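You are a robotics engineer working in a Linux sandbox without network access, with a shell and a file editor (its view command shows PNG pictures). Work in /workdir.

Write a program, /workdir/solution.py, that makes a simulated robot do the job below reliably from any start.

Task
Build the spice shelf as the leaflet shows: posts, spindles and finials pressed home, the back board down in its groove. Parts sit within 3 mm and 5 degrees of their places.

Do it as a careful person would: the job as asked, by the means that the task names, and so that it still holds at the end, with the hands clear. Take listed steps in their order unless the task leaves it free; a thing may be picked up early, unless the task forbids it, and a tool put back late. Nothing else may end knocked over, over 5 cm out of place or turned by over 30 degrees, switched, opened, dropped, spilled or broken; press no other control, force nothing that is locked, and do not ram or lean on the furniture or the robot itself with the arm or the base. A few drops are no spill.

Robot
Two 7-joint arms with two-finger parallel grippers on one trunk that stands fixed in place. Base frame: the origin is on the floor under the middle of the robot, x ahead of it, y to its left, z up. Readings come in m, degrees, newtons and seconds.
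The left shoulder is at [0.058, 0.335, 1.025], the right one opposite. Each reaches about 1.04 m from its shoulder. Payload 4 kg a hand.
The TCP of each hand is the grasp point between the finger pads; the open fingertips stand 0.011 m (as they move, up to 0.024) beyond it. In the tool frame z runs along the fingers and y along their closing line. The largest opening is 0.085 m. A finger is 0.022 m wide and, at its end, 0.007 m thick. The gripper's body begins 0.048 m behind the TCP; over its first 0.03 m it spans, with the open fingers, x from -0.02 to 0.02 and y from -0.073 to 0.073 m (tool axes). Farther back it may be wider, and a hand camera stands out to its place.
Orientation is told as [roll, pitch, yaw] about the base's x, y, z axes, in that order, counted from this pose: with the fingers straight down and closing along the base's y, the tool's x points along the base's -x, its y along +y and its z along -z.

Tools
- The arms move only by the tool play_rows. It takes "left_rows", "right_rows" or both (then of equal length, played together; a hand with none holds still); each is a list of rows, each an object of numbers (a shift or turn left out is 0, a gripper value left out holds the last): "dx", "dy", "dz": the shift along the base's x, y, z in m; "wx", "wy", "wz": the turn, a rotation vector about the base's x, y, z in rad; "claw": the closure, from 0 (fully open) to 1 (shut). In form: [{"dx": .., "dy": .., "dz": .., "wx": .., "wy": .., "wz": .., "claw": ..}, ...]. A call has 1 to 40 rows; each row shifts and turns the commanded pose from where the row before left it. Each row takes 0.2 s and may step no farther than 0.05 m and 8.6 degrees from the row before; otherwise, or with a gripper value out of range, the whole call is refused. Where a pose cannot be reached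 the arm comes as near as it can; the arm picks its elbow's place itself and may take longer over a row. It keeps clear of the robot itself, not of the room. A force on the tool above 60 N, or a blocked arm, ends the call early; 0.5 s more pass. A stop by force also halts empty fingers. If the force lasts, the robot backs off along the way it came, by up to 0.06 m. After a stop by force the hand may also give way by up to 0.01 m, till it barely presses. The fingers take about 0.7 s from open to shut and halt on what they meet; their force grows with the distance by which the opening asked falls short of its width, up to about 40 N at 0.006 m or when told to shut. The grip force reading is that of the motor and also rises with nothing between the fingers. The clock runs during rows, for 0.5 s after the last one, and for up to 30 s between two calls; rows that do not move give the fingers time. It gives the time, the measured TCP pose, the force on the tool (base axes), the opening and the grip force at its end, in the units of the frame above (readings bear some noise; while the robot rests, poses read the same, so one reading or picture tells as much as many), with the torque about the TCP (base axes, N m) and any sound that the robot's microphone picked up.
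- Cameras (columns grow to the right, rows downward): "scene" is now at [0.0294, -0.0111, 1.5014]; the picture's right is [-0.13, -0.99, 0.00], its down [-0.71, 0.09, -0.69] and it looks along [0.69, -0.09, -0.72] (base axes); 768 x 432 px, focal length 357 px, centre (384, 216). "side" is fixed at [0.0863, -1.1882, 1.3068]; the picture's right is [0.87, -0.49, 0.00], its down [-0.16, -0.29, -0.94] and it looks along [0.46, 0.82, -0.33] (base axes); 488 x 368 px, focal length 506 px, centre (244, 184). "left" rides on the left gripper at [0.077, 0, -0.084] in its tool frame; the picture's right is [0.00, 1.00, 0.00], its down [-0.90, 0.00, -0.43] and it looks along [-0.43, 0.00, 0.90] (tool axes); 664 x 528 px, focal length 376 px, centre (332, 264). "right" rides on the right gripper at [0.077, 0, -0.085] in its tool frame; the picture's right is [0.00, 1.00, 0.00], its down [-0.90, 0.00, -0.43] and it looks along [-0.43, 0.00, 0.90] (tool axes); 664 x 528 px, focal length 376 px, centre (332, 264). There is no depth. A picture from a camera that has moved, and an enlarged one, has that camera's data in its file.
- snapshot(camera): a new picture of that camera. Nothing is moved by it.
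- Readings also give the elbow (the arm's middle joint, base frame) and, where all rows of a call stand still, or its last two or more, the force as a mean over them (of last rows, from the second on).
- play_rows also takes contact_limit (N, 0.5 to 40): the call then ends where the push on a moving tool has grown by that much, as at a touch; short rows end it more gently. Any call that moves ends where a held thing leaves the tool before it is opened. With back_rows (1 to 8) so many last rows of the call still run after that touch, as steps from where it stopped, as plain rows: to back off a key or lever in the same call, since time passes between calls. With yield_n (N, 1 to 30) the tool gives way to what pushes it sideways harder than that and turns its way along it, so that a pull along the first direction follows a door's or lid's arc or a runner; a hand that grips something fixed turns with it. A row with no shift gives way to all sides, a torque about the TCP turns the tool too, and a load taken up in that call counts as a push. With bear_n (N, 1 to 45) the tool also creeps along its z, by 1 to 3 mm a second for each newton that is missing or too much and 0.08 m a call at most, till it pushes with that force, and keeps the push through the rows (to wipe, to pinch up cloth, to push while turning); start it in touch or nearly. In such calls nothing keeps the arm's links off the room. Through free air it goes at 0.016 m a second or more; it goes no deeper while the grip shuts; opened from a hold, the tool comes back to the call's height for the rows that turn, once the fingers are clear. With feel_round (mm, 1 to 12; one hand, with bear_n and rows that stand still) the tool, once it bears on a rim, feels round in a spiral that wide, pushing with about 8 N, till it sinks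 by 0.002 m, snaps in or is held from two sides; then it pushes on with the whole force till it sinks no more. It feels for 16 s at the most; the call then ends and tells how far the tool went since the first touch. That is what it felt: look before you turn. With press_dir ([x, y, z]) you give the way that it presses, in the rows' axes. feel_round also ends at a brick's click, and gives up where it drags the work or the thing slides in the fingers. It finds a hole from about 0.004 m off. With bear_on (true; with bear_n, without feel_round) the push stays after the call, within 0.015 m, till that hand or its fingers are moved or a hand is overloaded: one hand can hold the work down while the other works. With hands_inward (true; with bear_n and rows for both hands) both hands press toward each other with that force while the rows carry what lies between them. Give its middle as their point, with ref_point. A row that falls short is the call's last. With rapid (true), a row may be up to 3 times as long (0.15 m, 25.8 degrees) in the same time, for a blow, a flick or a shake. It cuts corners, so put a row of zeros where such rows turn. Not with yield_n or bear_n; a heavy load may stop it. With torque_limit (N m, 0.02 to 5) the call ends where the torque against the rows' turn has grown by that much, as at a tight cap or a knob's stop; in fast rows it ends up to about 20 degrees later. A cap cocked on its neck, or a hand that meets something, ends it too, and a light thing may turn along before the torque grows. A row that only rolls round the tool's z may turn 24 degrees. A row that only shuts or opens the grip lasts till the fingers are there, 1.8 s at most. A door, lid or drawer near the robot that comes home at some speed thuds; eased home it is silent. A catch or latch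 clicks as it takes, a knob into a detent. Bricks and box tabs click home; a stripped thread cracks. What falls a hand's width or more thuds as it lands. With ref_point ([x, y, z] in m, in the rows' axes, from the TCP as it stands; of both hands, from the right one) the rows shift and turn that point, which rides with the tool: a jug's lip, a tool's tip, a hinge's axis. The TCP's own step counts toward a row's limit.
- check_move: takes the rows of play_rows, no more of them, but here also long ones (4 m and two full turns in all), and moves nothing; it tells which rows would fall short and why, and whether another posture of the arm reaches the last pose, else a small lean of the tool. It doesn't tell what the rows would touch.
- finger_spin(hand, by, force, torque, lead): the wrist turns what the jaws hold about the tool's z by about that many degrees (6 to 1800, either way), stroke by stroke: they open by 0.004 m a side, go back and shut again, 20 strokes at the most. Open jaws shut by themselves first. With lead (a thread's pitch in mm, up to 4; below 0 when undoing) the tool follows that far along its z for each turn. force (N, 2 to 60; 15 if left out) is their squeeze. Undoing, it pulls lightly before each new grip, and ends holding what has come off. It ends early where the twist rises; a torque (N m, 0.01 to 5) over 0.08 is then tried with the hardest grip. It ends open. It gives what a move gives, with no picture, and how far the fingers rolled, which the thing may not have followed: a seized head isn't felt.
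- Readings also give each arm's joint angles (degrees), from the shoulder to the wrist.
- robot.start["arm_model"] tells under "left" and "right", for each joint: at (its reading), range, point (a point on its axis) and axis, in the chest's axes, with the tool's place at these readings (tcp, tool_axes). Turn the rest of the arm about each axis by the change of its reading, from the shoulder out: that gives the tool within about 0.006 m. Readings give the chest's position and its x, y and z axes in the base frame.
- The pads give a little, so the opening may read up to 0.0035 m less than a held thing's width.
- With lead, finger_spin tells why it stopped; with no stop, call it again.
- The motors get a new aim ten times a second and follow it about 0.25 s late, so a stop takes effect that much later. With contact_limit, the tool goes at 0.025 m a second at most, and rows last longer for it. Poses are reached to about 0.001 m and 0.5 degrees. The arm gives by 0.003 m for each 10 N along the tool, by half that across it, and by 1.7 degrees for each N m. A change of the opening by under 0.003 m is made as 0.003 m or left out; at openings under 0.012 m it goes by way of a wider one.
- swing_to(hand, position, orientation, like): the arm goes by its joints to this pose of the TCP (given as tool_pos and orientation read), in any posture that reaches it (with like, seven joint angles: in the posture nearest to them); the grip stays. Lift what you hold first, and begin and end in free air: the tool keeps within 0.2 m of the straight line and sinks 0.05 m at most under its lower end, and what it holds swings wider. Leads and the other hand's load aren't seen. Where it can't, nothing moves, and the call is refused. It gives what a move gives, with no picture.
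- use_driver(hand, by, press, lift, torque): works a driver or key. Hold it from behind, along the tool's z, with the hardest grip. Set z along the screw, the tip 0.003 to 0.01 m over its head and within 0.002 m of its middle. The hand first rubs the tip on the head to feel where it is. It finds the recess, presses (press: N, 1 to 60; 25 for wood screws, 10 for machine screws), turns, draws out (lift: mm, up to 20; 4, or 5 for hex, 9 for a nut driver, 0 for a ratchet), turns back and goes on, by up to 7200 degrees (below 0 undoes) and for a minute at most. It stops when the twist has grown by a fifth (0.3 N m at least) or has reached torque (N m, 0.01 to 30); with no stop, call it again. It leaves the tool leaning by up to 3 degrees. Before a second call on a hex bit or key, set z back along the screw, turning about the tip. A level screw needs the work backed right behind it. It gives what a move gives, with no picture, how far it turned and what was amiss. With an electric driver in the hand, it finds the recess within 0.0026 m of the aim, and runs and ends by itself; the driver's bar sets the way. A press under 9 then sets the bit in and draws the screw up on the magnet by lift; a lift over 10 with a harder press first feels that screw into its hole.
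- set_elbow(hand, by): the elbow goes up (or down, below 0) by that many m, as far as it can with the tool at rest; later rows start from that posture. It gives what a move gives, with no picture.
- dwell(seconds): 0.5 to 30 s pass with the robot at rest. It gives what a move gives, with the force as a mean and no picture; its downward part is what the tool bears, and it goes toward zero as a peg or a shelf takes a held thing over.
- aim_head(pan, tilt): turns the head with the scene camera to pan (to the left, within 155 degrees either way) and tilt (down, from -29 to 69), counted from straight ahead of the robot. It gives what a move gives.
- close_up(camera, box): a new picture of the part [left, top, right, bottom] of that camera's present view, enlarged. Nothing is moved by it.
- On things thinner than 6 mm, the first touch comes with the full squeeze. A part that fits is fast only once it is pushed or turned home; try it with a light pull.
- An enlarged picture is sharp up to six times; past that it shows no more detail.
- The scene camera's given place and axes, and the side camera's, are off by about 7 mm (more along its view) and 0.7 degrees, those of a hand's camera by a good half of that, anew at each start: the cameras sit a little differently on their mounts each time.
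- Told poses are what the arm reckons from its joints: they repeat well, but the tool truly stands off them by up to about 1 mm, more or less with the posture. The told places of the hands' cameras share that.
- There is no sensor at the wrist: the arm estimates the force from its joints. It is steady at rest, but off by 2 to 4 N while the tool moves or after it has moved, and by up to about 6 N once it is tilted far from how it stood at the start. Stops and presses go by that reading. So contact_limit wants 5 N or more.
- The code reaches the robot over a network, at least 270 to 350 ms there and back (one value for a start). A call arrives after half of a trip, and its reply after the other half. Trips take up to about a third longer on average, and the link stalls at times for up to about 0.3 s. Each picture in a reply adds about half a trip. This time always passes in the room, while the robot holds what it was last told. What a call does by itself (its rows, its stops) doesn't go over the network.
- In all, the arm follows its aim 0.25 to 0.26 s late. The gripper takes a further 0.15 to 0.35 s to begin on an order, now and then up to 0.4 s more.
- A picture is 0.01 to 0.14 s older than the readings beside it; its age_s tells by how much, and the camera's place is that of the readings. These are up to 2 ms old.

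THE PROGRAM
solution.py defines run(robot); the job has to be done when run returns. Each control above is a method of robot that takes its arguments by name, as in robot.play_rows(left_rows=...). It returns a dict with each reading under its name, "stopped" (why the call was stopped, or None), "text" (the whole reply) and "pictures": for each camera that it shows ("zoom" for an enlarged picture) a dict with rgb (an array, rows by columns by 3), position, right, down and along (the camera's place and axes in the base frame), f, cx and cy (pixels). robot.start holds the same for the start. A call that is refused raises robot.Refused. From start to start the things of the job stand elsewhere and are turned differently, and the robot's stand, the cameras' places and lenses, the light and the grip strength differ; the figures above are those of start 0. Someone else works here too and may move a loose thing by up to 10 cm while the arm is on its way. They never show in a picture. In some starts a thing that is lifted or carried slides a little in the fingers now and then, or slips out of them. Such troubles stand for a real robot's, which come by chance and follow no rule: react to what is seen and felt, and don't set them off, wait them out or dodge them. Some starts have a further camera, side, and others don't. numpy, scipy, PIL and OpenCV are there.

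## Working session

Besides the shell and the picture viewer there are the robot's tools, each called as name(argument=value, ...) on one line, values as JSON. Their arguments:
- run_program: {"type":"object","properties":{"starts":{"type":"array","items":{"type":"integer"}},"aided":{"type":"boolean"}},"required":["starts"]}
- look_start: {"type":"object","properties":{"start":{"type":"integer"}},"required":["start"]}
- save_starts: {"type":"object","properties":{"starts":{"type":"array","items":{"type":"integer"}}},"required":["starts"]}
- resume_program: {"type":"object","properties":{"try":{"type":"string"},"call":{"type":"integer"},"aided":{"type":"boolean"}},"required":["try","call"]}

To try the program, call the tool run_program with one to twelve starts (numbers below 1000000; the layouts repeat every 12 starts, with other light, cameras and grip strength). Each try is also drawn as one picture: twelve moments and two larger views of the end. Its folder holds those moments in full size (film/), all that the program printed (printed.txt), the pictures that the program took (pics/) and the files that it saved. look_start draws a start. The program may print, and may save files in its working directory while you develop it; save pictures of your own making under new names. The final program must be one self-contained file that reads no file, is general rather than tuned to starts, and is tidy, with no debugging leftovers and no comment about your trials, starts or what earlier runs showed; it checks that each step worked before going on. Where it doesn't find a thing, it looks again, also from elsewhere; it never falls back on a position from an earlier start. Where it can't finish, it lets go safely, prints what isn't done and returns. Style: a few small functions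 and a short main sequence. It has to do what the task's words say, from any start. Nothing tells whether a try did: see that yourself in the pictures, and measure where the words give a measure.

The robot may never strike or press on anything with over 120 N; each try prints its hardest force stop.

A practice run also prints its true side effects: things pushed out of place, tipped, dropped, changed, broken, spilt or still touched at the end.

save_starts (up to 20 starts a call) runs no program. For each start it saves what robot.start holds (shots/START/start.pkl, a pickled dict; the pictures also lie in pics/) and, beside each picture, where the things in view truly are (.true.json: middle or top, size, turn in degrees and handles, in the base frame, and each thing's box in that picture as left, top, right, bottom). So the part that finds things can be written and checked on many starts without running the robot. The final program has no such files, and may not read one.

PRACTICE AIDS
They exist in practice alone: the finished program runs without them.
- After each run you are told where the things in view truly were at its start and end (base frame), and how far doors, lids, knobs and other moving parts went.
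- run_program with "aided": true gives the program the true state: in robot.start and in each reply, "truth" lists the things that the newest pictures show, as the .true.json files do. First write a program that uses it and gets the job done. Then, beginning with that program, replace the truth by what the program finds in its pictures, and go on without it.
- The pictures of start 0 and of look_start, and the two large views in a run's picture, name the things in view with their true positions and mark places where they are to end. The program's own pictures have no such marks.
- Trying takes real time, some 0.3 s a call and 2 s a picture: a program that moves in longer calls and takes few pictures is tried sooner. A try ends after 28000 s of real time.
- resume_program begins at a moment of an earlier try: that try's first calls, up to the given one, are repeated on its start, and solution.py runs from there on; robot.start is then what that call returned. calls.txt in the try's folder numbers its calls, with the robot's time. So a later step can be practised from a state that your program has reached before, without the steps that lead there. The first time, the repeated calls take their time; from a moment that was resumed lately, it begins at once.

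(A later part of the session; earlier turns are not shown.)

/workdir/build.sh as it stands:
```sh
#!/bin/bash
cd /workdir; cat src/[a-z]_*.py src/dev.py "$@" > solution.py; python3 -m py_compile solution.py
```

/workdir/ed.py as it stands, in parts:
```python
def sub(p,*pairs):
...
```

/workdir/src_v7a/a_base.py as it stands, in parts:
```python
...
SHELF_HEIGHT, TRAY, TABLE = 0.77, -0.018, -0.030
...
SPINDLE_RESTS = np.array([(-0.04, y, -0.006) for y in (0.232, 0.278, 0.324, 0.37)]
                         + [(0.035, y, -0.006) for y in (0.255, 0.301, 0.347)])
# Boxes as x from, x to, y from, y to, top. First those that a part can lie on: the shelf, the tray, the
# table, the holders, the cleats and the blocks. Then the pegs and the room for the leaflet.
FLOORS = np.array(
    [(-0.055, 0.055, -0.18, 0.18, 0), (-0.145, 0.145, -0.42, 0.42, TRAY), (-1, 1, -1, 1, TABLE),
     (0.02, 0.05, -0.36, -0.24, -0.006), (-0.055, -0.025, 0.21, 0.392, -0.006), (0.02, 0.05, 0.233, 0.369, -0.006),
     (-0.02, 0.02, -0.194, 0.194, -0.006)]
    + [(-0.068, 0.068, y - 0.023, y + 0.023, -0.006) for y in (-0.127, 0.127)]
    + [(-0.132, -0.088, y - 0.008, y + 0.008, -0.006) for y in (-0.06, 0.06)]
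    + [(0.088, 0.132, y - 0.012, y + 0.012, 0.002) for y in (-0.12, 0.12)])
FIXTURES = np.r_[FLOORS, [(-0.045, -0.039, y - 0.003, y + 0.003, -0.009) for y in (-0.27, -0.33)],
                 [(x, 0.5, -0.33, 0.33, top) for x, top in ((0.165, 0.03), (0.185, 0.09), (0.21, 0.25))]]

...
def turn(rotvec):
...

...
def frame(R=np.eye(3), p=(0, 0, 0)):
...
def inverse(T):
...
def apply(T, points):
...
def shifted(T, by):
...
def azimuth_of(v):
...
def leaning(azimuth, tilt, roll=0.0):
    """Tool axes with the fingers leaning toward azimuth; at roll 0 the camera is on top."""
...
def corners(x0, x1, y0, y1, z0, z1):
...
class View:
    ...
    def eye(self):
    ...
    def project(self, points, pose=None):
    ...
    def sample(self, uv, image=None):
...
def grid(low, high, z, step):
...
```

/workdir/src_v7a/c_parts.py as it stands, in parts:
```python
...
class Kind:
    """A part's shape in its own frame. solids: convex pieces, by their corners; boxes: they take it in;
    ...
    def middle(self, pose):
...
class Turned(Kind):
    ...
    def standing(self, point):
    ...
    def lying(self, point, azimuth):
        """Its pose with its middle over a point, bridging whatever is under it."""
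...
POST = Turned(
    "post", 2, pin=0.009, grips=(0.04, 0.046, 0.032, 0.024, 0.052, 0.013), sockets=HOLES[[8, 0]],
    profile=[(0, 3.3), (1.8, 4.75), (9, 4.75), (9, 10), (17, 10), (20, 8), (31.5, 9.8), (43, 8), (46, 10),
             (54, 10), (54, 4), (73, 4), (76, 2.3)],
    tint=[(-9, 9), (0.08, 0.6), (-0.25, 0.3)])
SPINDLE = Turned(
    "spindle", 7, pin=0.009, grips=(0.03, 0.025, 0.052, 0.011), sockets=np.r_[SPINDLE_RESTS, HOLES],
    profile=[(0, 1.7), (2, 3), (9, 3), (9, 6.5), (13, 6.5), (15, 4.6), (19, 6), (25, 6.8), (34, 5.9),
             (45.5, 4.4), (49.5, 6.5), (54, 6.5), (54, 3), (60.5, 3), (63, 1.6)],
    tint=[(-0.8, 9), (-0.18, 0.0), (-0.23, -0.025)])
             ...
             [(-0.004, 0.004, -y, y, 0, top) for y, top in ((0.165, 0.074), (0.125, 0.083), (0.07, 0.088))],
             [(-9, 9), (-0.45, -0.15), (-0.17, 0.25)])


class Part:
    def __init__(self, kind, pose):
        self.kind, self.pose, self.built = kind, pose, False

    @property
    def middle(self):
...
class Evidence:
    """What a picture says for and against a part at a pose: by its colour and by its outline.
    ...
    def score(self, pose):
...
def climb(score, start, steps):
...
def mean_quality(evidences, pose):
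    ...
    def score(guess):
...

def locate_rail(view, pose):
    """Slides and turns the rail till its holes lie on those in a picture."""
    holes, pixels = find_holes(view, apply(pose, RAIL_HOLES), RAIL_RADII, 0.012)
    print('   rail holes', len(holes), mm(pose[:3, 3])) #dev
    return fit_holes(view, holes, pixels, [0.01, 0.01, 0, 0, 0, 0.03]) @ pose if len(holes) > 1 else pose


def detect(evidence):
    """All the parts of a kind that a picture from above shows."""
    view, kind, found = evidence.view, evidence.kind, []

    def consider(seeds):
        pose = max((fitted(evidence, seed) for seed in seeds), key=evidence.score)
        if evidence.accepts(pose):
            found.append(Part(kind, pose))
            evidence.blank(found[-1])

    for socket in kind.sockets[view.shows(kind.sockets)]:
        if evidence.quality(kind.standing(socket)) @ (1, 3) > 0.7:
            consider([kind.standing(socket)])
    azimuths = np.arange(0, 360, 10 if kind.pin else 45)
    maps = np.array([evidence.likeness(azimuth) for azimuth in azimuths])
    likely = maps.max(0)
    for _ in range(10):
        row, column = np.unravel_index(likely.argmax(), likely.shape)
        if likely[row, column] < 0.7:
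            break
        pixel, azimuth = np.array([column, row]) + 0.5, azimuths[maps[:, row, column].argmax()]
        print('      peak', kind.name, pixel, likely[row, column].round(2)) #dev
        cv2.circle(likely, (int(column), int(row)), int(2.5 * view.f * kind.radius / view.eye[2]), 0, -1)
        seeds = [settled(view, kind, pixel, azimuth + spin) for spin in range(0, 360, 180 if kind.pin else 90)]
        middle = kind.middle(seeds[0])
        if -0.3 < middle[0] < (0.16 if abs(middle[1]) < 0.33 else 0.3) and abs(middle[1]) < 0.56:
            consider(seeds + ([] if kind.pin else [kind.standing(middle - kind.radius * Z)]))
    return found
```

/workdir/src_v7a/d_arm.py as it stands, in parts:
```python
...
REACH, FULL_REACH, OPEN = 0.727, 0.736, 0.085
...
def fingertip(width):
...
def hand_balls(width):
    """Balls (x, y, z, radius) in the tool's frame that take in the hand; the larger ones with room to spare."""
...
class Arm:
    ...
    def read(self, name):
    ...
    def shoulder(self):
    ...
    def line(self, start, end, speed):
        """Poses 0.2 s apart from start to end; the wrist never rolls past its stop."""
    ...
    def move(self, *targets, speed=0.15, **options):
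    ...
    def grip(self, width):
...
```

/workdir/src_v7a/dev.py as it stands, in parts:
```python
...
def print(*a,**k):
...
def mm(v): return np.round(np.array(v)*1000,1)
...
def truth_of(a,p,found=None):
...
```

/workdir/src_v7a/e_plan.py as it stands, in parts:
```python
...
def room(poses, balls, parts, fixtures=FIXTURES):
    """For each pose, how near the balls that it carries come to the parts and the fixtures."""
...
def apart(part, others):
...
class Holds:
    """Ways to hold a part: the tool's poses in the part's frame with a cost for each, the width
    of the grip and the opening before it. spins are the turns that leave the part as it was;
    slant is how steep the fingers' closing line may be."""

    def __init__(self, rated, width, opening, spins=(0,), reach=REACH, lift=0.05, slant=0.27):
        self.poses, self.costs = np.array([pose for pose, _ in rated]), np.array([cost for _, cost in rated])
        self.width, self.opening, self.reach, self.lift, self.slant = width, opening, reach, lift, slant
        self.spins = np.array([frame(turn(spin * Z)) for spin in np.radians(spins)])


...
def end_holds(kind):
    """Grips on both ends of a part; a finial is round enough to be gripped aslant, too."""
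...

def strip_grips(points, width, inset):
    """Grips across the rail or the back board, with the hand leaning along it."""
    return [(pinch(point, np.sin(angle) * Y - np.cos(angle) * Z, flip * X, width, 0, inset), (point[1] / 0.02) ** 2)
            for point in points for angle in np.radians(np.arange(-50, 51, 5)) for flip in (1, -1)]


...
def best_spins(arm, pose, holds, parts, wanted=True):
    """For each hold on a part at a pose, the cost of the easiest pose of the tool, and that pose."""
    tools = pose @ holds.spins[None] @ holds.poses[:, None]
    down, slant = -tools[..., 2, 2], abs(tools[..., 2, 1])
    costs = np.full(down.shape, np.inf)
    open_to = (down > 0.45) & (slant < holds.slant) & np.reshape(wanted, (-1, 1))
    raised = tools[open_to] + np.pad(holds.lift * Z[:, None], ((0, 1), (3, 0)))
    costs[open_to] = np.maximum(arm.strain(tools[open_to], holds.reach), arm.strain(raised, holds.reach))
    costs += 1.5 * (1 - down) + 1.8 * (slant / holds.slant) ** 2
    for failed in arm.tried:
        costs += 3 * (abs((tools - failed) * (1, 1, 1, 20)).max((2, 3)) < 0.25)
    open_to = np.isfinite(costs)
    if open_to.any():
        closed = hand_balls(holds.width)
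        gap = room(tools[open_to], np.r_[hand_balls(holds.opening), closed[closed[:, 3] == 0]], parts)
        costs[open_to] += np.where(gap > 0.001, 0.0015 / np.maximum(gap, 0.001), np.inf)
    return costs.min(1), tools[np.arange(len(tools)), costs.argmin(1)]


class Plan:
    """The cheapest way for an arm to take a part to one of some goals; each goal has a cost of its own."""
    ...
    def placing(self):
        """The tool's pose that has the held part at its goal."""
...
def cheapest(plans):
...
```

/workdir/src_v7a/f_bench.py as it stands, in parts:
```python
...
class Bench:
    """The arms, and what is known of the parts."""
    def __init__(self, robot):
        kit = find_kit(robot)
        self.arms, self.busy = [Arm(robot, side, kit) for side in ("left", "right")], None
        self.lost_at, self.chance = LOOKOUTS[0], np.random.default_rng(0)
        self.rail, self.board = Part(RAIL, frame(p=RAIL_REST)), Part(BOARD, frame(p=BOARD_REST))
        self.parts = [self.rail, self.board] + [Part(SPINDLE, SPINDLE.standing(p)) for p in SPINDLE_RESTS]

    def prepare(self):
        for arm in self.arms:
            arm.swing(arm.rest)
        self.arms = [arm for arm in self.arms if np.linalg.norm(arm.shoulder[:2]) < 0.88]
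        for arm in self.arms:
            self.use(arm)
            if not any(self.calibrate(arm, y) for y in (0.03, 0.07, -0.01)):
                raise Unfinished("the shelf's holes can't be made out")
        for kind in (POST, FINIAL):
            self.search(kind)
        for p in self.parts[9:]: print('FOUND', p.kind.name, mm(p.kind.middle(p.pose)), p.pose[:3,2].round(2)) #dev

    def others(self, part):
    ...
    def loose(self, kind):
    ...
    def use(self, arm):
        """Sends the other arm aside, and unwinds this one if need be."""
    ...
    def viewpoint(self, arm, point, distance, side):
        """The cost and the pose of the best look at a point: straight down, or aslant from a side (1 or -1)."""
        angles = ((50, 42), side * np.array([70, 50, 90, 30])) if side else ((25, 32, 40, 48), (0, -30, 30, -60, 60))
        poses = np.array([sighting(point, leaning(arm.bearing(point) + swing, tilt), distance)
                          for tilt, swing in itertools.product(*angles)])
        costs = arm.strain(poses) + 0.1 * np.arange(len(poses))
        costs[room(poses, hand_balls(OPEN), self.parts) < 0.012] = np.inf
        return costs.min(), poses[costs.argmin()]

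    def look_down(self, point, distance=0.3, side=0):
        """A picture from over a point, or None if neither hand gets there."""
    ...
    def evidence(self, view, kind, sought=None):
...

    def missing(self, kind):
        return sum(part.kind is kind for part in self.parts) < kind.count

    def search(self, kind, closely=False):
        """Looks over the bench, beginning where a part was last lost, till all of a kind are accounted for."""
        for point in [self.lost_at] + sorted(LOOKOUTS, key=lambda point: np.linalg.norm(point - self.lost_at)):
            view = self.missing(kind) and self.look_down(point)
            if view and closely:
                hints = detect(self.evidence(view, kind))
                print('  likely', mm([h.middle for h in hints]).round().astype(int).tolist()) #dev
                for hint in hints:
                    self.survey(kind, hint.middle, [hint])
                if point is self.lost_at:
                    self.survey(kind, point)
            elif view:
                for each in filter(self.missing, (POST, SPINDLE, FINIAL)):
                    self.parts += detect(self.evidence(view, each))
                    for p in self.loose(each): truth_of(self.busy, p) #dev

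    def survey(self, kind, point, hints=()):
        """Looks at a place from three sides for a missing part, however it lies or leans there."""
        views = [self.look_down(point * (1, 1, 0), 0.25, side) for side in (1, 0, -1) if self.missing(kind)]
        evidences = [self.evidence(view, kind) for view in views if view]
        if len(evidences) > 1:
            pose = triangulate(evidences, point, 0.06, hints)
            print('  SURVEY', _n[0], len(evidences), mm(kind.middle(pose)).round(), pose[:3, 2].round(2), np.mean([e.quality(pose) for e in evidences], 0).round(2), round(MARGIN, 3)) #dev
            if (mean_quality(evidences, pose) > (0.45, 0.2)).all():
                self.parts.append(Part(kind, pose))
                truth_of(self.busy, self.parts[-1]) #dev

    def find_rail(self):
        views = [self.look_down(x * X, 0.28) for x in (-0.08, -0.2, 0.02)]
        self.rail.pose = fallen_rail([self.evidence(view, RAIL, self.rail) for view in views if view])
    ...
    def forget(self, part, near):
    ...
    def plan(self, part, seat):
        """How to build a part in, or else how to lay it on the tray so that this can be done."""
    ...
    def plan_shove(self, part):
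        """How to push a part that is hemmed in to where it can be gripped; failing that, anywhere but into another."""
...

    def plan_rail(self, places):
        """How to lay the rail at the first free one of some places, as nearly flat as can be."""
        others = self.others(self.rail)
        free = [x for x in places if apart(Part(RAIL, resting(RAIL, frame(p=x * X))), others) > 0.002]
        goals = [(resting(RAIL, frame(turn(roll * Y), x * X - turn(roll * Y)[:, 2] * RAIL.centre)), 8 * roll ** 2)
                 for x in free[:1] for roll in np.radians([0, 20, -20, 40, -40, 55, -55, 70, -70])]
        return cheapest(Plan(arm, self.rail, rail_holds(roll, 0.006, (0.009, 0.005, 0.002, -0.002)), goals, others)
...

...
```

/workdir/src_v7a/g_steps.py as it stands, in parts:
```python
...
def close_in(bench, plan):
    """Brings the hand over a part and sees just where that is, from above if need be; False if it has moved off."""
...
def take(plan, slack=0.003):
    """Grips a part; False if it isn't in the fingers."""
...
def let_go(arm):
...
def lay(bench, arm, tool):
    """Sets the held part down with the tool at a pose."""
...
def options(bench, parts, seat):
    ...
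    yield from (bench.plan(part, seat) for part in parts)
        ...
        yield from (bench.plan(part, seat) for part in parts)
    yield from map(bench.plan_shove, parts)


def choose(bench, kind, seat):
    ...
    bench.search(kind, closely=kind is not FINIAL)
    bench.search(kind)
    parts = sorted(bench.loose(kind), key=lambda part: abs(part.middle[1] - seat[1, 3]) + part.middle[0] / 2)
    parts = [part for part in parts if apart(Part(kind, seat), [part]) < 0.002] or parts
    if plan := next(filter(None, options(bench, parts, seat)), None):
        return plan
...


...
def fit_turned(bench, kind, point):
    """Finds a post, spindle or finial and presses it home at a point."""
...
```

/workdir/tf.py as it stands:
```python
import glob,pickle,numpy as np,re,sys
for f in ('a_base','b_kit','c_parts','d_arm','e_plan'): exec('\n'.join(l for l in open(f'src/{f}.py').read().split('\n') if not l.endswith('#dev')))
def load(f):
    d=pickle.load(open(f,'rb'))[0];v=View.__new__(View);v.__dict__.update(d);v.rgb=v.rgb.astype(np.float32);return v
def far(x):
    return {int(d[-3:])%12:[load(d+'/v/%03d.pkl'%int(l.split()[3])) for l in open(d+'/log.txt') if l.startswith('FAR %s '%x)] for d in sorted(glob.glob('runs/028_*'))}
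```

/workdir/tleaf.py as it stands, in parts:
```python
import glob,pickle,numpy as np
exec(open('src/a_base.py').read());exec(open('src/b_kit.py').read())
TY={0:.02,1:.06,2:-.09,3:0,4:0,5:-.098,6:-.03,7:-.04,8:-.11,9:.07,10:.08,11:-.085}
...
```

```bash
cd /workdir && cat > tfar3.py <<'E'
exec(open("tf.py").read())
import time
F=far(.25);ims=[]
def kind(lean,d,w,h=.15): return Kind('leaflet',[corners(0,0,-w,w,0,h),corners(0,d,-w,w,0,0)@turn(lean*Y)],[(0,.14,-w,w,0,.29)],[(-9,9),(-.18,9),(-9,9)])
def pose(v,lean): return frame(turn(v[2]*Z)@turn(lean*Y),np.r_[v[:2],TABLE])
for L in range(12):
    vs=F[L][::-1];K=kind(.38,.13,.21);E=[Evidence(v,K) for v in vs];t=time.time()
    f=lambda v:sum(e.score(pose(v,.38)) for e in E)
    v0=max((np.array([.19,y,0]) for y in np.arange(-.14,.15,.02)),key=f)
    v=climb(f,v0,[.01,.01,.05]);v=climb(f,v,[.004,.004,.02]);t=time.time()-t
    def g(u):
        k=Kind.__new__(Kind);k.solids=np.array([corners(0,0,-u[5],u[5],0,.15),corners(0,u[4],-u[5],u[5],0,0)@turn(u[3]*Y)]);k.centre=.07
        for e in E: e.kind=k
        return sum(e.score(pose(u,u[3])) for e in E)
    u=np.r_[v,.38,.13,.21]
    for _ in range(3): u=climb(g,u,[.004,.004,.02,.05,.01,.004])
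    g(u);print(L,v0[1].round(2),v.round(3),u.round(3),round(t,1))
    for w,e in zip(vs,E):
        im=w.rgb.astype(np.uint8).copy()
        for s in e.kind.solids: cv2.polylines(im,[cv2.convexHull(w.project(apply(pose(u,u[3]),s)).astype(np.int32))],True,(255,0,0),2)
        ims.append(cv2.resize(im,(249,198),interpolation=cv2.INTER_AREA))
cv2.imwrite('pics/leaf.png',np.vstack([np.hstack(ims[i:i+6]) for i in range(0,24,6)])[...,::-1])
E
timeout 570 python3 tfar3.py
```

```text
0 0.02 [ 0.193  0.039 -0.142] [ 0.17   0.04  -0.11   0.72   0.325  0.211] 0.9
1 0.06 [ 0.256  0.062 -0.19 ] [ 0.243  0.074 -0.243  0.556  0.183  0.203] 0.9
2 -0.08 [ 0.265 -0.094  0.127] [ 0.233 -0.105  0.26   0.561  0.181  0.211] 1.0
3 0.0 [ 0.214  0.005 -0.05 ] [ 0.179  0.007 -0.056  0.707  0.314  0.21 ] 0.8
4 0.0 [ 0.201  0.    -0.002] [ 0.201 -0.    -0.001  0.483  0.285  0.21 ] 0.7
5 -0.1 [ 0.289 -0.108  0.056] [ 0.262 -0.117  0.191  0.543  0.179  0.213] 0.8
6 -0.02 [ 0.196 -0.029 -0.004] [ 0.196 -0.029 -0.008  0.748  0.195  0.209] 0.7
7 -0.04 [ 0.237 -0.045  0.129] [ 0.206 -0.056  0.227  0.636  0.196  0.21 ] 0.9
8 -0.1 [ 0.272 -0.136  0.243] [ 0.246 -0.141  0.354  0.562  0.166  0.231] 1.0
9 0.06 [ 0.21   0.058 -0.012] [0.185 0.052 0.097 0.754 0.335 0.209] 0.7
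10 0.08 [ 0.252  0.091 -0.268] [ 0.241  0.093 -0.264  0.533  0.174  0.211] 1.0
11 -0.08 [ 0.28  -0.095  0.206] [ 0.256 -0.106  0.299  0.538  0.179  0.209] 0.9
```

```bash
cd /workdir && cat > tfar4.py <<'E'
exec(open("tf.py").read())
F=far(.25);ims=[]
for L in (4,1,8,10):
  for v in F[L][::-1]:
    s=np.sign(v.eye[1]);P=grid((.12,s*.22-.16),(.4,s*.22+.16),TABLE,.001)[::-1,::-1]
    im=np.clip(v.sample(v.project(P))*1.4,0,255).astype(np.uint8).copy()
    for x in np.arange(.15,.4,.05): r=int(round((.399-x)*1000));cv2.line(im,(0,r),(320,r),(255,255,0),1);cv2.putText(im,'%.2f'%x,(0,r-2),0,.35,(255,255,0))
    for y in np.arange(-.35,.36,.05):
        c=int(round((s*.22+.159-y)*1000));cv2.line(im,(c,270),(c,280),(255,255,0),1);cv2.putText(im,'%.2f'%y,(c-12,266),0,.3,(0,0,255))
    ims.append(im[:280,:320])
cv2.imwrite('pics/leaf.png',np.vstack([np.hstack(ims[i:i+4]) for i in (0,4)])[...,::-1])
E
python3 tfar4.py
```

```text
(no output)
```

View /workdir/pics/leaf.png

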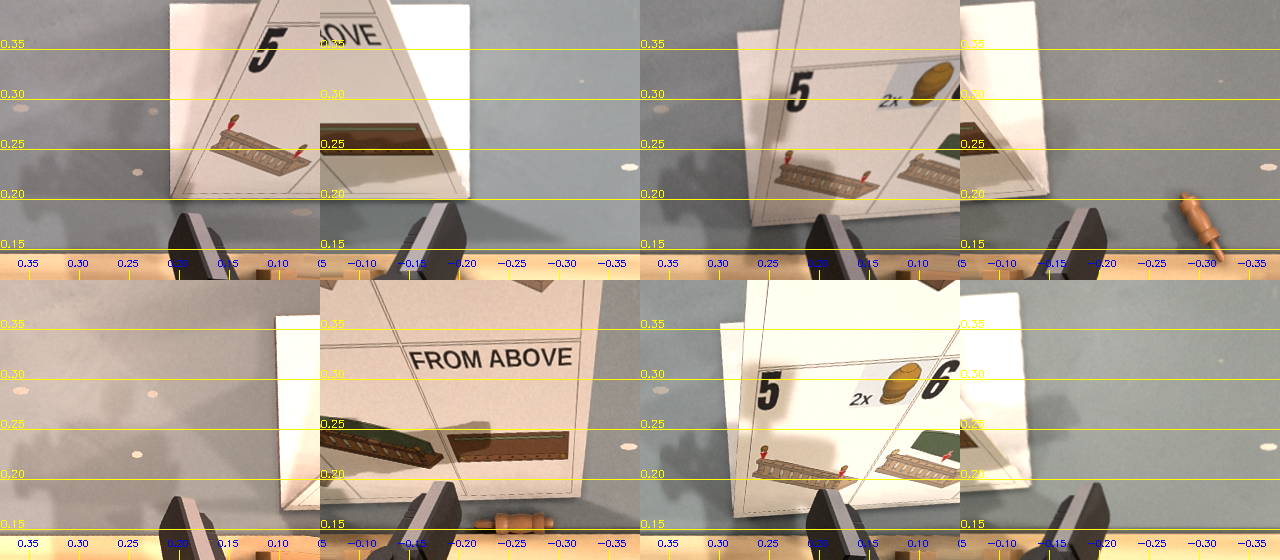

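```bash
cd /workdir && cat > tfar3.py <<'E'
exec(open("tf.py").read())
import time
F=far(.25);ims=[]
LEAN=turn(np.pi/6*Y)
K=Kind('leaflet',[corners(0,0,-.21,.21,0,.3),corners(0,.194,-.21,.21,0,0)@LEAN],[(0,.17,-.21,.21,0,.3)],[(-9,9),(-.18,9),(-9,9)])
def pose(v): return frame(turn(v[2]*Z)@LEAN,np.r_[v[:2],TABLE])
for L in range(12):
    vs=F[L][::-1];E=[Evidence(v,K) for v in vs];t=time.time()
    f=lambda v:sum(e.score(pose(v)) for e in E)
    v0=max((np.array([.19,y,0]) for y in np.arange(-.14,.15,.02)),key=f)
    v=climb(f,v0,[.01,.01,.05]);t=time.time()-t
    print(L,v0[1].round(2),v.round(3),climb(f,v,[.01,.01,.05]).round(3),mean_quality(E,pose(v)).round(2),round(t,1))
    for w,e in zip(vs,E):
        im=w.rgb.astype(np.uint8).copy()
        for s in e.kind.solids: cv2.polylines(im,[cv2.convexHull(w.project(apply(pose(v),s)).astype(np.int32))],True,(255,0,0),2)
        ims.append(cv2.resize(im,(200,159),interpolation=cv2.INTER_AREA))
cv2.imwrite('pics/leaf.png',np.vstack([np.hstack(ims[i:i+6]) for i in range(0,24,6)])[...,::-1])
E
timeout 570 python3 tfar3.py
```

```text
0 0.04 [0.144 0.016 0.146] [0.145 0.016 0.143] [0.79 0.04] 0.9
1 0.06 [0.189 0.059 0.078] [0.189 0.059 0.078] [0.85 0.51] 0.5
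2 -0.08 [ 0.183 -0.088 -0.011] [ 0.183 -0.088 -0.011] [0.95 0.45] 0.6
3 0.0 [ 0.179  0.007 -0.054] [ 0.179  0.007 -0.053] [0.93 0.49] 0.5
4 0.0 [ 0.201 -0.    -0.002] [ 0.201 -0.    -0.002] [0.84 0.54] 0.5
5 -0.1 [ 0.202 -0.086 -0.13 ] [ 0.202 -0.086 -0.13 ] [0.9  0.39] 0.6
6 -0.02 [ 0.196 -0.028 -0.008] [ 0.196 -0.028 -0.008] [0.96 0.48] 0.5
7 -0.04 [ 0.188 -0.051  0.119] [ 0.191 -0.051  0.129] [0.88 0.35] 0.7
8 -0.12 [ 0.176 -0.111  0.025] [ 0.176 -0.111  0.029] [0.92 0.42] 0.6
9 0.06 [0.185 0.052 0.096] [0.185 0.052 0.096] [0.87 0.41] 0.5
10 0.08 [0.177 0.076 0.077] [0.177 0.076 0.076] [0.96 0.47] 0.6
11 -0.08 [ 0.19  -0.079 -0.074] [ 0.19  -0.079 -0.075] [0.9  0.49] 0.5
```

View /workdir/pics/leaf.png

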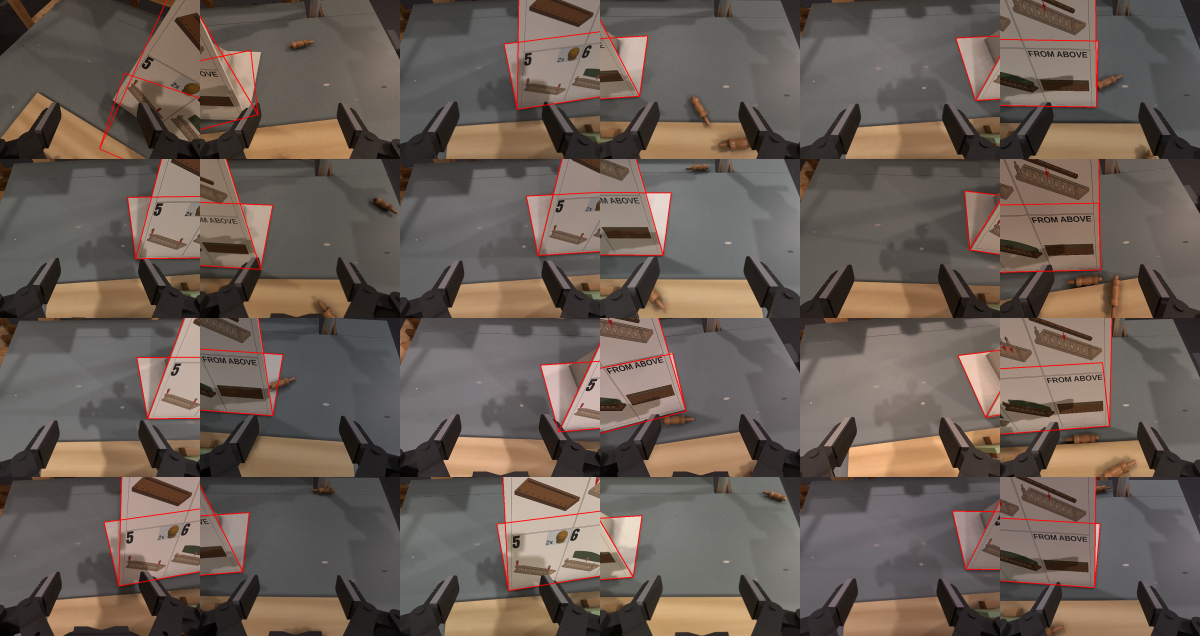

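```bash
cd /workdir && cat ed.py && sed -i 's/(-.18,9)/(-.18,-.04)/' tfar3.py && timeout 500 python3 tfar3.py && python3 - <<'E'
from ed import sub
sub('a_base.py',
"""# table, the holders, the cleats and the blocks. Then the pegs and the room for the leaflet.""",
"""# table, the holders, the cleats and the blocks. Then the pegs.""",
"""FIXTURES = np.r_[FLOORS, [(-0.045, -0.039, y - 0.003, y + 0.003, -0.009) for y in (-0.27, -0.33)],
                 [(x, 0.5, -0.33, 0.33, top) for x, top in ((0.165, 0.03), (0.185, 0.09), (0.21, 0.25))]]""",
"""FIXTURES = np.r_[FLOORS, [(-0.045, -0.039, y - 0.003, y + 0.003, -0.009) for y in (-0.27, -0.33)]]""")
sub('c_parts.py',
"""             [(-9, 9), (-0.45, -0.15), (-0.17, 0.25)])
""",
"""             [(-9, 9), (-0.45, -0.15), (-0.17, 0.25)])
EASEL = turn(np.pi / 6 * Y)
LEAFLET = Kind("leaflet", [corners(0, 0, -0.21, 0.21, 0, 0.3), corners(0, 0.194, -0.21, 0.21, 0, 0) @ EASEL],
               [(0, 0.17, -0.21, 0.21, 0, 0.3)], [(-9, 9), (-0.18, -0.04), (-9, 9)])
LEAFLET_ROOM = Kind("room for the leaflet", LEAFLET.solids,
                    [(x, 0.5, -0.33, 0.33, -0.06, top) for x, top in ((0.165, 0.03), (0.185, 0.09), (0.21, 0.25))])
""",
"""def locate_rail(view, pose):""",
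'''def find_leaflet(views):
    """The leaflet's pose from pictures of both its ends."""
    evidences = [Evidence(view, LEAFLET) for view in views]

    def pose(v):
        return frame(turn(v[2] * Z) @ EASEL, (v[0], v[1], TABLE))

    def score(v):
        return sum(evidence.score(pose(v)) for evidence in evidences)

    return pose(climb(score, max(grid((0.19, -0.14), (0.2, 0.15), 0, 0.02)[0], key=score), [0.01, 0.01, 0.05]))


def locate_rail(view, pose):''',
"""        if -0.3 < middle[0] < (0.16 if abs(middle[1]) < 0.33 else 0.3) and abs(middle[1]) < 0.56:""",
"""        if -0.3 < middle[0] < 0.4 and abs(middle[1]) < 0.56:""")
sub('e_plan.py',
"""    slant is how steep the fingers' closing line may be.\"\"\"

    def __init__(self, rated, width, opening, spins=(0,), reach=REACH, lift=0.05, slant=0.27):""",
"""    slant is how steep the fingers' closing line may be, and dip how steep the fingers must be.\"\"\"

    def __init__(self, rated, width, opening, spins=(0,), reach=REACH, lift=0.05, slant=0.27, dip=0.45):""",
"""        self.width, self.opening, self.reach, self.lift, self.slant = width, opening, reach, lift, slant
""",
"""        self.width, self.opening, self.reach = width, opening, reach
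        self.lift, self.slant, self.dip = lift, slant, dip
""",
"""(down > 0.45)""","""(down > holds.dip)""",
"""def strip_grips(points, width, inset):""",
'''def rake_holds(kind, toward, past):
    """The side of the shut fingers, held nearly level, on top of a lying part and reaching some way past it."""
    rated, level = [], np.stack([-X, np.cross(toward, X), -toward], 1)
    for swing, pitch, roll in np.radians(list(itertools.product(range(-50, 51, 5), (20, 25, 30), (0, 35, -35)))):
        R = turn(swing * X) @ level @ turn(-pitch * Y)
        tcp = kind.centre * Z + R @ (kind.radius + 0.007, 0, past - fingertip(0))
        rated.append((frame(R @ turn(roll * Z), tcp), abs(swing) + abs(roll)))
    return Holds(rated, 0, 0, reach=FULL_REACH, slant=0.8, dip=0.3)


def strip_grips(points, width, inset):''')
sub('f_bench.py',
"""        self.parts = [self.rail, self.board] + [Part(SPINDLE, SPINDLE.standing(p)) for p in SPINDLE_RESTS]
""",
"""        self.leaflet = Part(LEAFLET_ROOM, np.eye(4))
        self.parts = [self.rail, self.board, self.leaflet] + [Part(SPINDLE, SPINDLE.standing(p)) for p in SPINDLE_RESTS]
""",
"self.parts[9:]","self.parts[10:]",
"""        angles = ((50, 42), side * np.array([70, 50, 90, 30])) if side else ((25, 32, 40, 48), (0, -30, 30, -60, 60))
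""",
"""        angles = (((50, 42), side * np.array([70, 50, 90, 30])) if side
                  else ((25, 32, 40, 48, 56, 64), (0, -30, 30, -60, 60)))
""",
"""    def missing(self, kind):""",
'''    def spotted(self, view, kind):
        """The new parts of a kind that a picture shows, but for any that are just drawn on the leaflet."""
        def in_sight(part):
            ray = np.linspace(np.r_[part.middle, 0], np.r_[view.eye, 0], 30)
            return room(np.eye(4)[None], ray, [self.leaflet], FIXTURES[:0])[0] > 0

        return list(filter(in_sight, detect(self.evidence(view, kind))))

    def missing(self, kind):''',
"hints = detect(self.evidence(view, kind))","hints = self.spotted(view, kind)",
"self.parts += detect(self.evidence(view, each))","self.parts += self.spotted(view, each)",
"""    def survey(self, kind, point, hints=()):""",
'''    def search_behind(self, kind):
        """Sees just where the leaflet stands, and looks past both its ends for a part that has rolled off the tray."""
        views = [view for y in (0.3, -0.3) if (view := self.look_down(np.array([0.25, y, TABLE])))]
        if len(views) == 2:
            self.leaflet.kind, self.leaflet.pose = LEAFLET, find_leaflet(views)
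            print('  LEAFLET', mm(self.leaflet.pose[:3, 3]), self.leaflet.pose[1, 0].round(3)) #dev
        for view in views:
            self.parts += self.spotted(view, kind) if self.missing(kind) else []
            for p in self.loose(kind): truth_of(self.busy, p) #dev

    def survey(self, kind, point, hints=()):''',
"""                truth_of(self.busy, self.parts[-1]) #dev
""",
"""                truth_of(self.busy, self.parts[-1]) #dev
        elif evidences:
            self.parts += hints
""",
"""    def plan_rail(self, places):""",
'''    def plan_rake(self, part):
        """How to roll a part nearer that lies too far off to be gripped."""
        return cheapest(Plan(arm, part, rake_holds(part.kind, toward, distance + 0.005),
                             [(part.pose @ frame(p=distance * toward), -500 * distance)], self.others(part))
                        for arm in self.arms for toward in (Y, -Y) for distance in (0.003, 0.007, 0.012, 0.02))

    def plan_rail(self, places):''')
sub('g_steps.py',
"""    yield from map(bench.plan_shove, parts)
""",
"""    yield from map(bench.plan_shove, parts)
    yield from map(bench.plan_rake, parts)
""",
"""    bench.search(kind)
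    parts = sorted""",
"""    bench.search(kind)
    if bench.missing(kind) or any(part.middle[0] > 0.145 for part in bench.loose(kind)):
        bench.search_behind(kind)
    parts = sorted""")
E
./build.sh
```

```text
def sub(p,*pairs):
    p='/workdir/src/'+p;s=open(p).read()
    for a,b in zip(pairs[::2],pairs[1::2]):
        if isinstance(a,tuple):
            i=s.index(a[0]);j=s.index(a[1],i) if a[1] else len(s);s=s[:i]+b+s[j:]
        else:
            assert a in s,(p,a);s=s.replace(a,b)
    open(p,'w').write(s)
0 0.04 [ 0.193  0.04  -0.139] [ 0.193  0.04  -0.138] [0.72 0.38] 0.7
1 0.06 [0.189 0.059 0.078] [0.189 0.059 0.078] [0.62 0.51] 0.5
2 -0.08 [ 0.183 -0.088 -0.011] [ 0.183 -0.088 -0.011] [0.77 0.45] 0.5
3 0.0 [ 0.179  0.007 -0.054] [ 0.179  0.007 -0.054] [0.73 0.5 ] 0.5
4 0.0 [ 0.201 -0.    -0.002] [ 0.201 -0.    -0.002] [0.64 0.54] 0.5
5 -0.1 [ 0.202 -0.086 -0.131] [ 0.202 -0.086 -0.131] [0.69 0.39] 0.5
6 -0.02 [ 0.196 -0.028 -0.008] [ 0.196 -0.028 -0.008] [0.76 0.48] 0.5
7 -0.04 [ 0.191 -0.051  0.132] [ 0.191 -0.051  0.131] [0.7 0.4] 0.7
8 -0.12 [ 0.176 -0.111  0.029] [ 0.176 -0.111  0.029] [0.73 0.46] 0.7
9 0.06 [0.185 0.052 0.097] [0.185 0.052 0.097] [0.63 0.41] 0.6
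10 0.08 [0.176 0.076 0.075] [0.176 0.076 0.075] [0.74 0.46] 0.6
11 -0.08 [ 0.191 -0.079 -0.075] [ 0.191 -0.079 -0.075] [0.7  0.49] 0.6
```

```bash
cd /workdir && cat > tfar5.py <<'E'
exec(open("tf.py").read())
exec('\n'.join(l for l in open('src/f_bench.py').read().split('\n') if not l.endswith('#dev')))
import time,multiprocessing as mp
LF={0:(.193,.04,-.139),1:(.189,.059,.078),2:(.183,-.088,-.011),3:(.179,.007,-.054),4:(.201,0,0),5:(.202,-.086,-.131),6:(.196,-.028,-.008),7:(.191,-.051,.132),8:(.176,-.111,.029),9:(.185,.052,.097),10:(.176,.076,.075),11:(.191,-.079,-.075)}
KY={0:-.13,8:-.08,6:.02}
class R: pass
def bench_of(L):
    global find_kit
    r=R();r.start=pickle.load(open(f'shots/{L}/start.pkl','rb'))
    kit=frame(turn(np.pi/4*Z),(.598,.484,.77)) if L in(5,7) else frame(p=(.715,KY.get(L,-.03),.77))
    find_kit=lambda robot:kit
    b=Bench(r);b.arms=[a for a in b.arms if np.linalg.norm(a.shoulder[:2])<.88]
    b.leaflet.kind,b.leaflet.pose=LEAFLET,frame(turn(LF[L][2]*Z)@EASEL,(*LF[L][:2],TABLE));return b
def tell(p):
    if not p: return '-'
    z=p.pick[:3,2];return 'w%d c%.1f pitch%.0f az%.0f sl%.1f d%s'%(p.holds.width*1e3,p.cost,np.degrees(np.arcsin(-z[2])),azimuth_of(z),p.pick[2,1],((POST.middle(p.goal)-p.part.middle)[:2]*1e3).round())
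def case(c):
    L,x,y,a=c;b=bench_of(L);part=Part(POST,POST.lying(np.array([x,y,0]),a));b.parts.append(part);t=time.time()
    p=b.plan(part,POST.standing(POST.sockets[1]));how='grip'
    if not p: p=b.plan_shove(part);how='shove'
    if not p: p=b.plan_rake(part);how='rake'
    return '%s %s %s look %s t%.0f'%(c,how,tell(p),np.isfinite(min(b.viewpoint(arm,part.middle,.24,0)[0] for arm in b.arms)),time.time()-t)
if __name__=='__main__':
    C=[(0,.364,-.32,100),(1,.172,-.303,20),(2,.241,-.329,115),(3,.353,-.545,60),(5,.157,-.256,90),(6,.281,-.252,112),(7,.191,-.24,90),(8,.154,-.257,90),(9,.336,-.212,90),(1,.354,-.305,80),(0,.33,-.27,90),(1,.32,-.3,80),(1,.3,-.3,60),(1,.365,-.3,90),(3,.25,-.3,90),(3,.2,-.28,100),(11,.18,-.25,90),(4,.19,-.22,90)]
    for r in mp.Pool(4).map(case,C): print(r)
E
nproc; timeout 570 python3 tfar5.py
```

```text
2
(0, 0.364, -0.32, 100) rake - look True t7
(1, 0.172, -0.303, 20) grip w20 c7.4 pitch57 az20 sl0.0 d[-252.   83.] look True t4
(2, 0.241, -0.329, 115) rake w0 c-1.8 pitch30 az25 sl0.5 d[-11.  -5.] look True t5
(3, 0.353, -0.545, 60) rake - look True t7
(5, 0.157, -0.256, 90) grip w76 c10.0 pitch60 az-0 sl-0.0 d[-247.   36.] look True t3
(6, 0.281, -0.252, 112) rake - look True t4
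(7, 0.191, -0.24, 90) grip w20 c6.5 pitch39 az-82 sl-0.2 d[-229.   78.] look True t0
(8, 0.154, -0.257, 90) grip w76 c8.9 pitch70 az-0 sl-0.0 d[-234.   37.] look True t4
(9, 0.336, -0.212, 90) rake w0 c-2.0 pitch25 az5 sl-0.5 d[-20.   0.] look True t7
(1, 0.354, -0.305, 80) rake w0 c4.6 pitch25 az-0 sl0.0 d[-3.  1.] look True t7
(0, 0.33, -0.27, 90) grip w76 c11.6 pitch30 az-0 sl-0.0 d[-410.   50.] look True t4
(1, 0.32, -0.3, 80) grip w76 c9.6 pitch30 az-10 sl-0.0 d[-400.   80.] look True t4
(1, 0.3, -0.3, 60) rake w0 c-6.6 pitch30 az-5 sl0.0 d[-17.  10.] look True t7
(1, 0.365, -0.3, 90) rake w0 c7.9 pitch20 az-0 sl0.5 d[-3.  0.] look True t4
(3, 0.25, -0.3, 90) grip w76 c8.5 pitch40 az-0 sl-0.0 d[-330.   80.] look True t4
(3, 0.2, -0.28, 100) grip w76 c8.3 pitch60 az10 sl-0.0 d[-280.   60.] look True t3
(11, 0.18, -0.25, 90) shove w0 c6.6 pitch65 az-0 sl0.0 d[-12.   0.] look True t4
(4, 0.19, -0.22, 90) grip w76 c8.3 pitch50 az-0 sl-0.0 d[-270.    0.] look True t2
```

```bash
cd /workdir && cat > exp16.py <<'E'

# practice only: puts a post behind the tray, forgets it and the leaflet, and builds it in
_rng=np.random.default_rng(None)
def roll_off(bench,part,far):
    goals=[(POST.lying(np.array([_rng.uniform(.27,.3) if far else _rng.uniform(.157,.27),_rng.uniform(-.37,-.22),0]),a+_rng.uniform(-1,1)*(12 if far else 30)),_rng.random()*20) for _ in range(8) for a in (90,-90)]
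    goals=[g for g in goals if apart(Part(POST,g[0]),[bench.leaflet])>0]
    plan=cheapest(Plan(arm,part,end_holds(POST),goals,bench.others(part)) for arm in bench.arms)
    if plan and close_in(bench,plan) and take(plan):
        arm=plan.arm;lay(bench,arm,plan.placing());m=POST.middle(plan.goal);print('LAID',mm(m).round(),plan.goal[:3,2].round(2))
        part.pose=plan.goal
        if far:
            d=np.cross(plan.goal[:3,2],Z);d*=np.sign(d[0]);R=leaning(azimuth_of(d),57);arm.grip(0)
            T=frame(R,m-.028*d+.003*Z-R[:,2]*.024)
            if room(np.array([T,shifted(T,.06*d)]),hand_balls(0),[bench.leaflet],FIXTURES[:0]).min()>0:
                arm.move(shifted(T,.05*Z),T,speed=.08);arm.move(shifted(T,(_rng.uniform(.335,.362)-m[0]+.012)*d),speed=.02);arm.move(shifted(arm.pose,.06*Z-.04*d))
        bench.forget(part,np.array([.08,-.3,0]));return True
def where(robot,bench):
    bench.use(None)
    print('ENDED',[(mm(apply(inverse(bench.arms[0].kit),t['centre'])).round().tolist(),t['tilt']) for t in robot.snapshot(camera='scene')['truth'] if 'post' in t['name']])
def run(robot):
    global LOOKOUTS
    bench=Bench(robot);bench.prepare();bench.search_behind(POST);far=_rng.random()<.65 and len(bench.arms)>1
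    for part in bench.loose(POST):
        try:
            if roll_off(bench,part,far) or (far and roll_off(bench,part,False)): break
        except Dropped: let_go(bench.busy);break
    where(robot,bench)
    bench.leaflet.kind,bench.leaflet.pose=LEAFLET_ROOM,np.eye(4)
    LOOKOUTS=[LOOKOUTS[0],LOOKOUTS[7]]
    try:
        for hole in POST.sockets: fit_turned(bench,POST,hole);print('RESULT in')
    except Exception as e:
        import traceback;print(traceback.format_exc());print('RESULT fail',e)
    where(robot,bench)
E
./build.sh exp16.py
```

```text
(no output)
```

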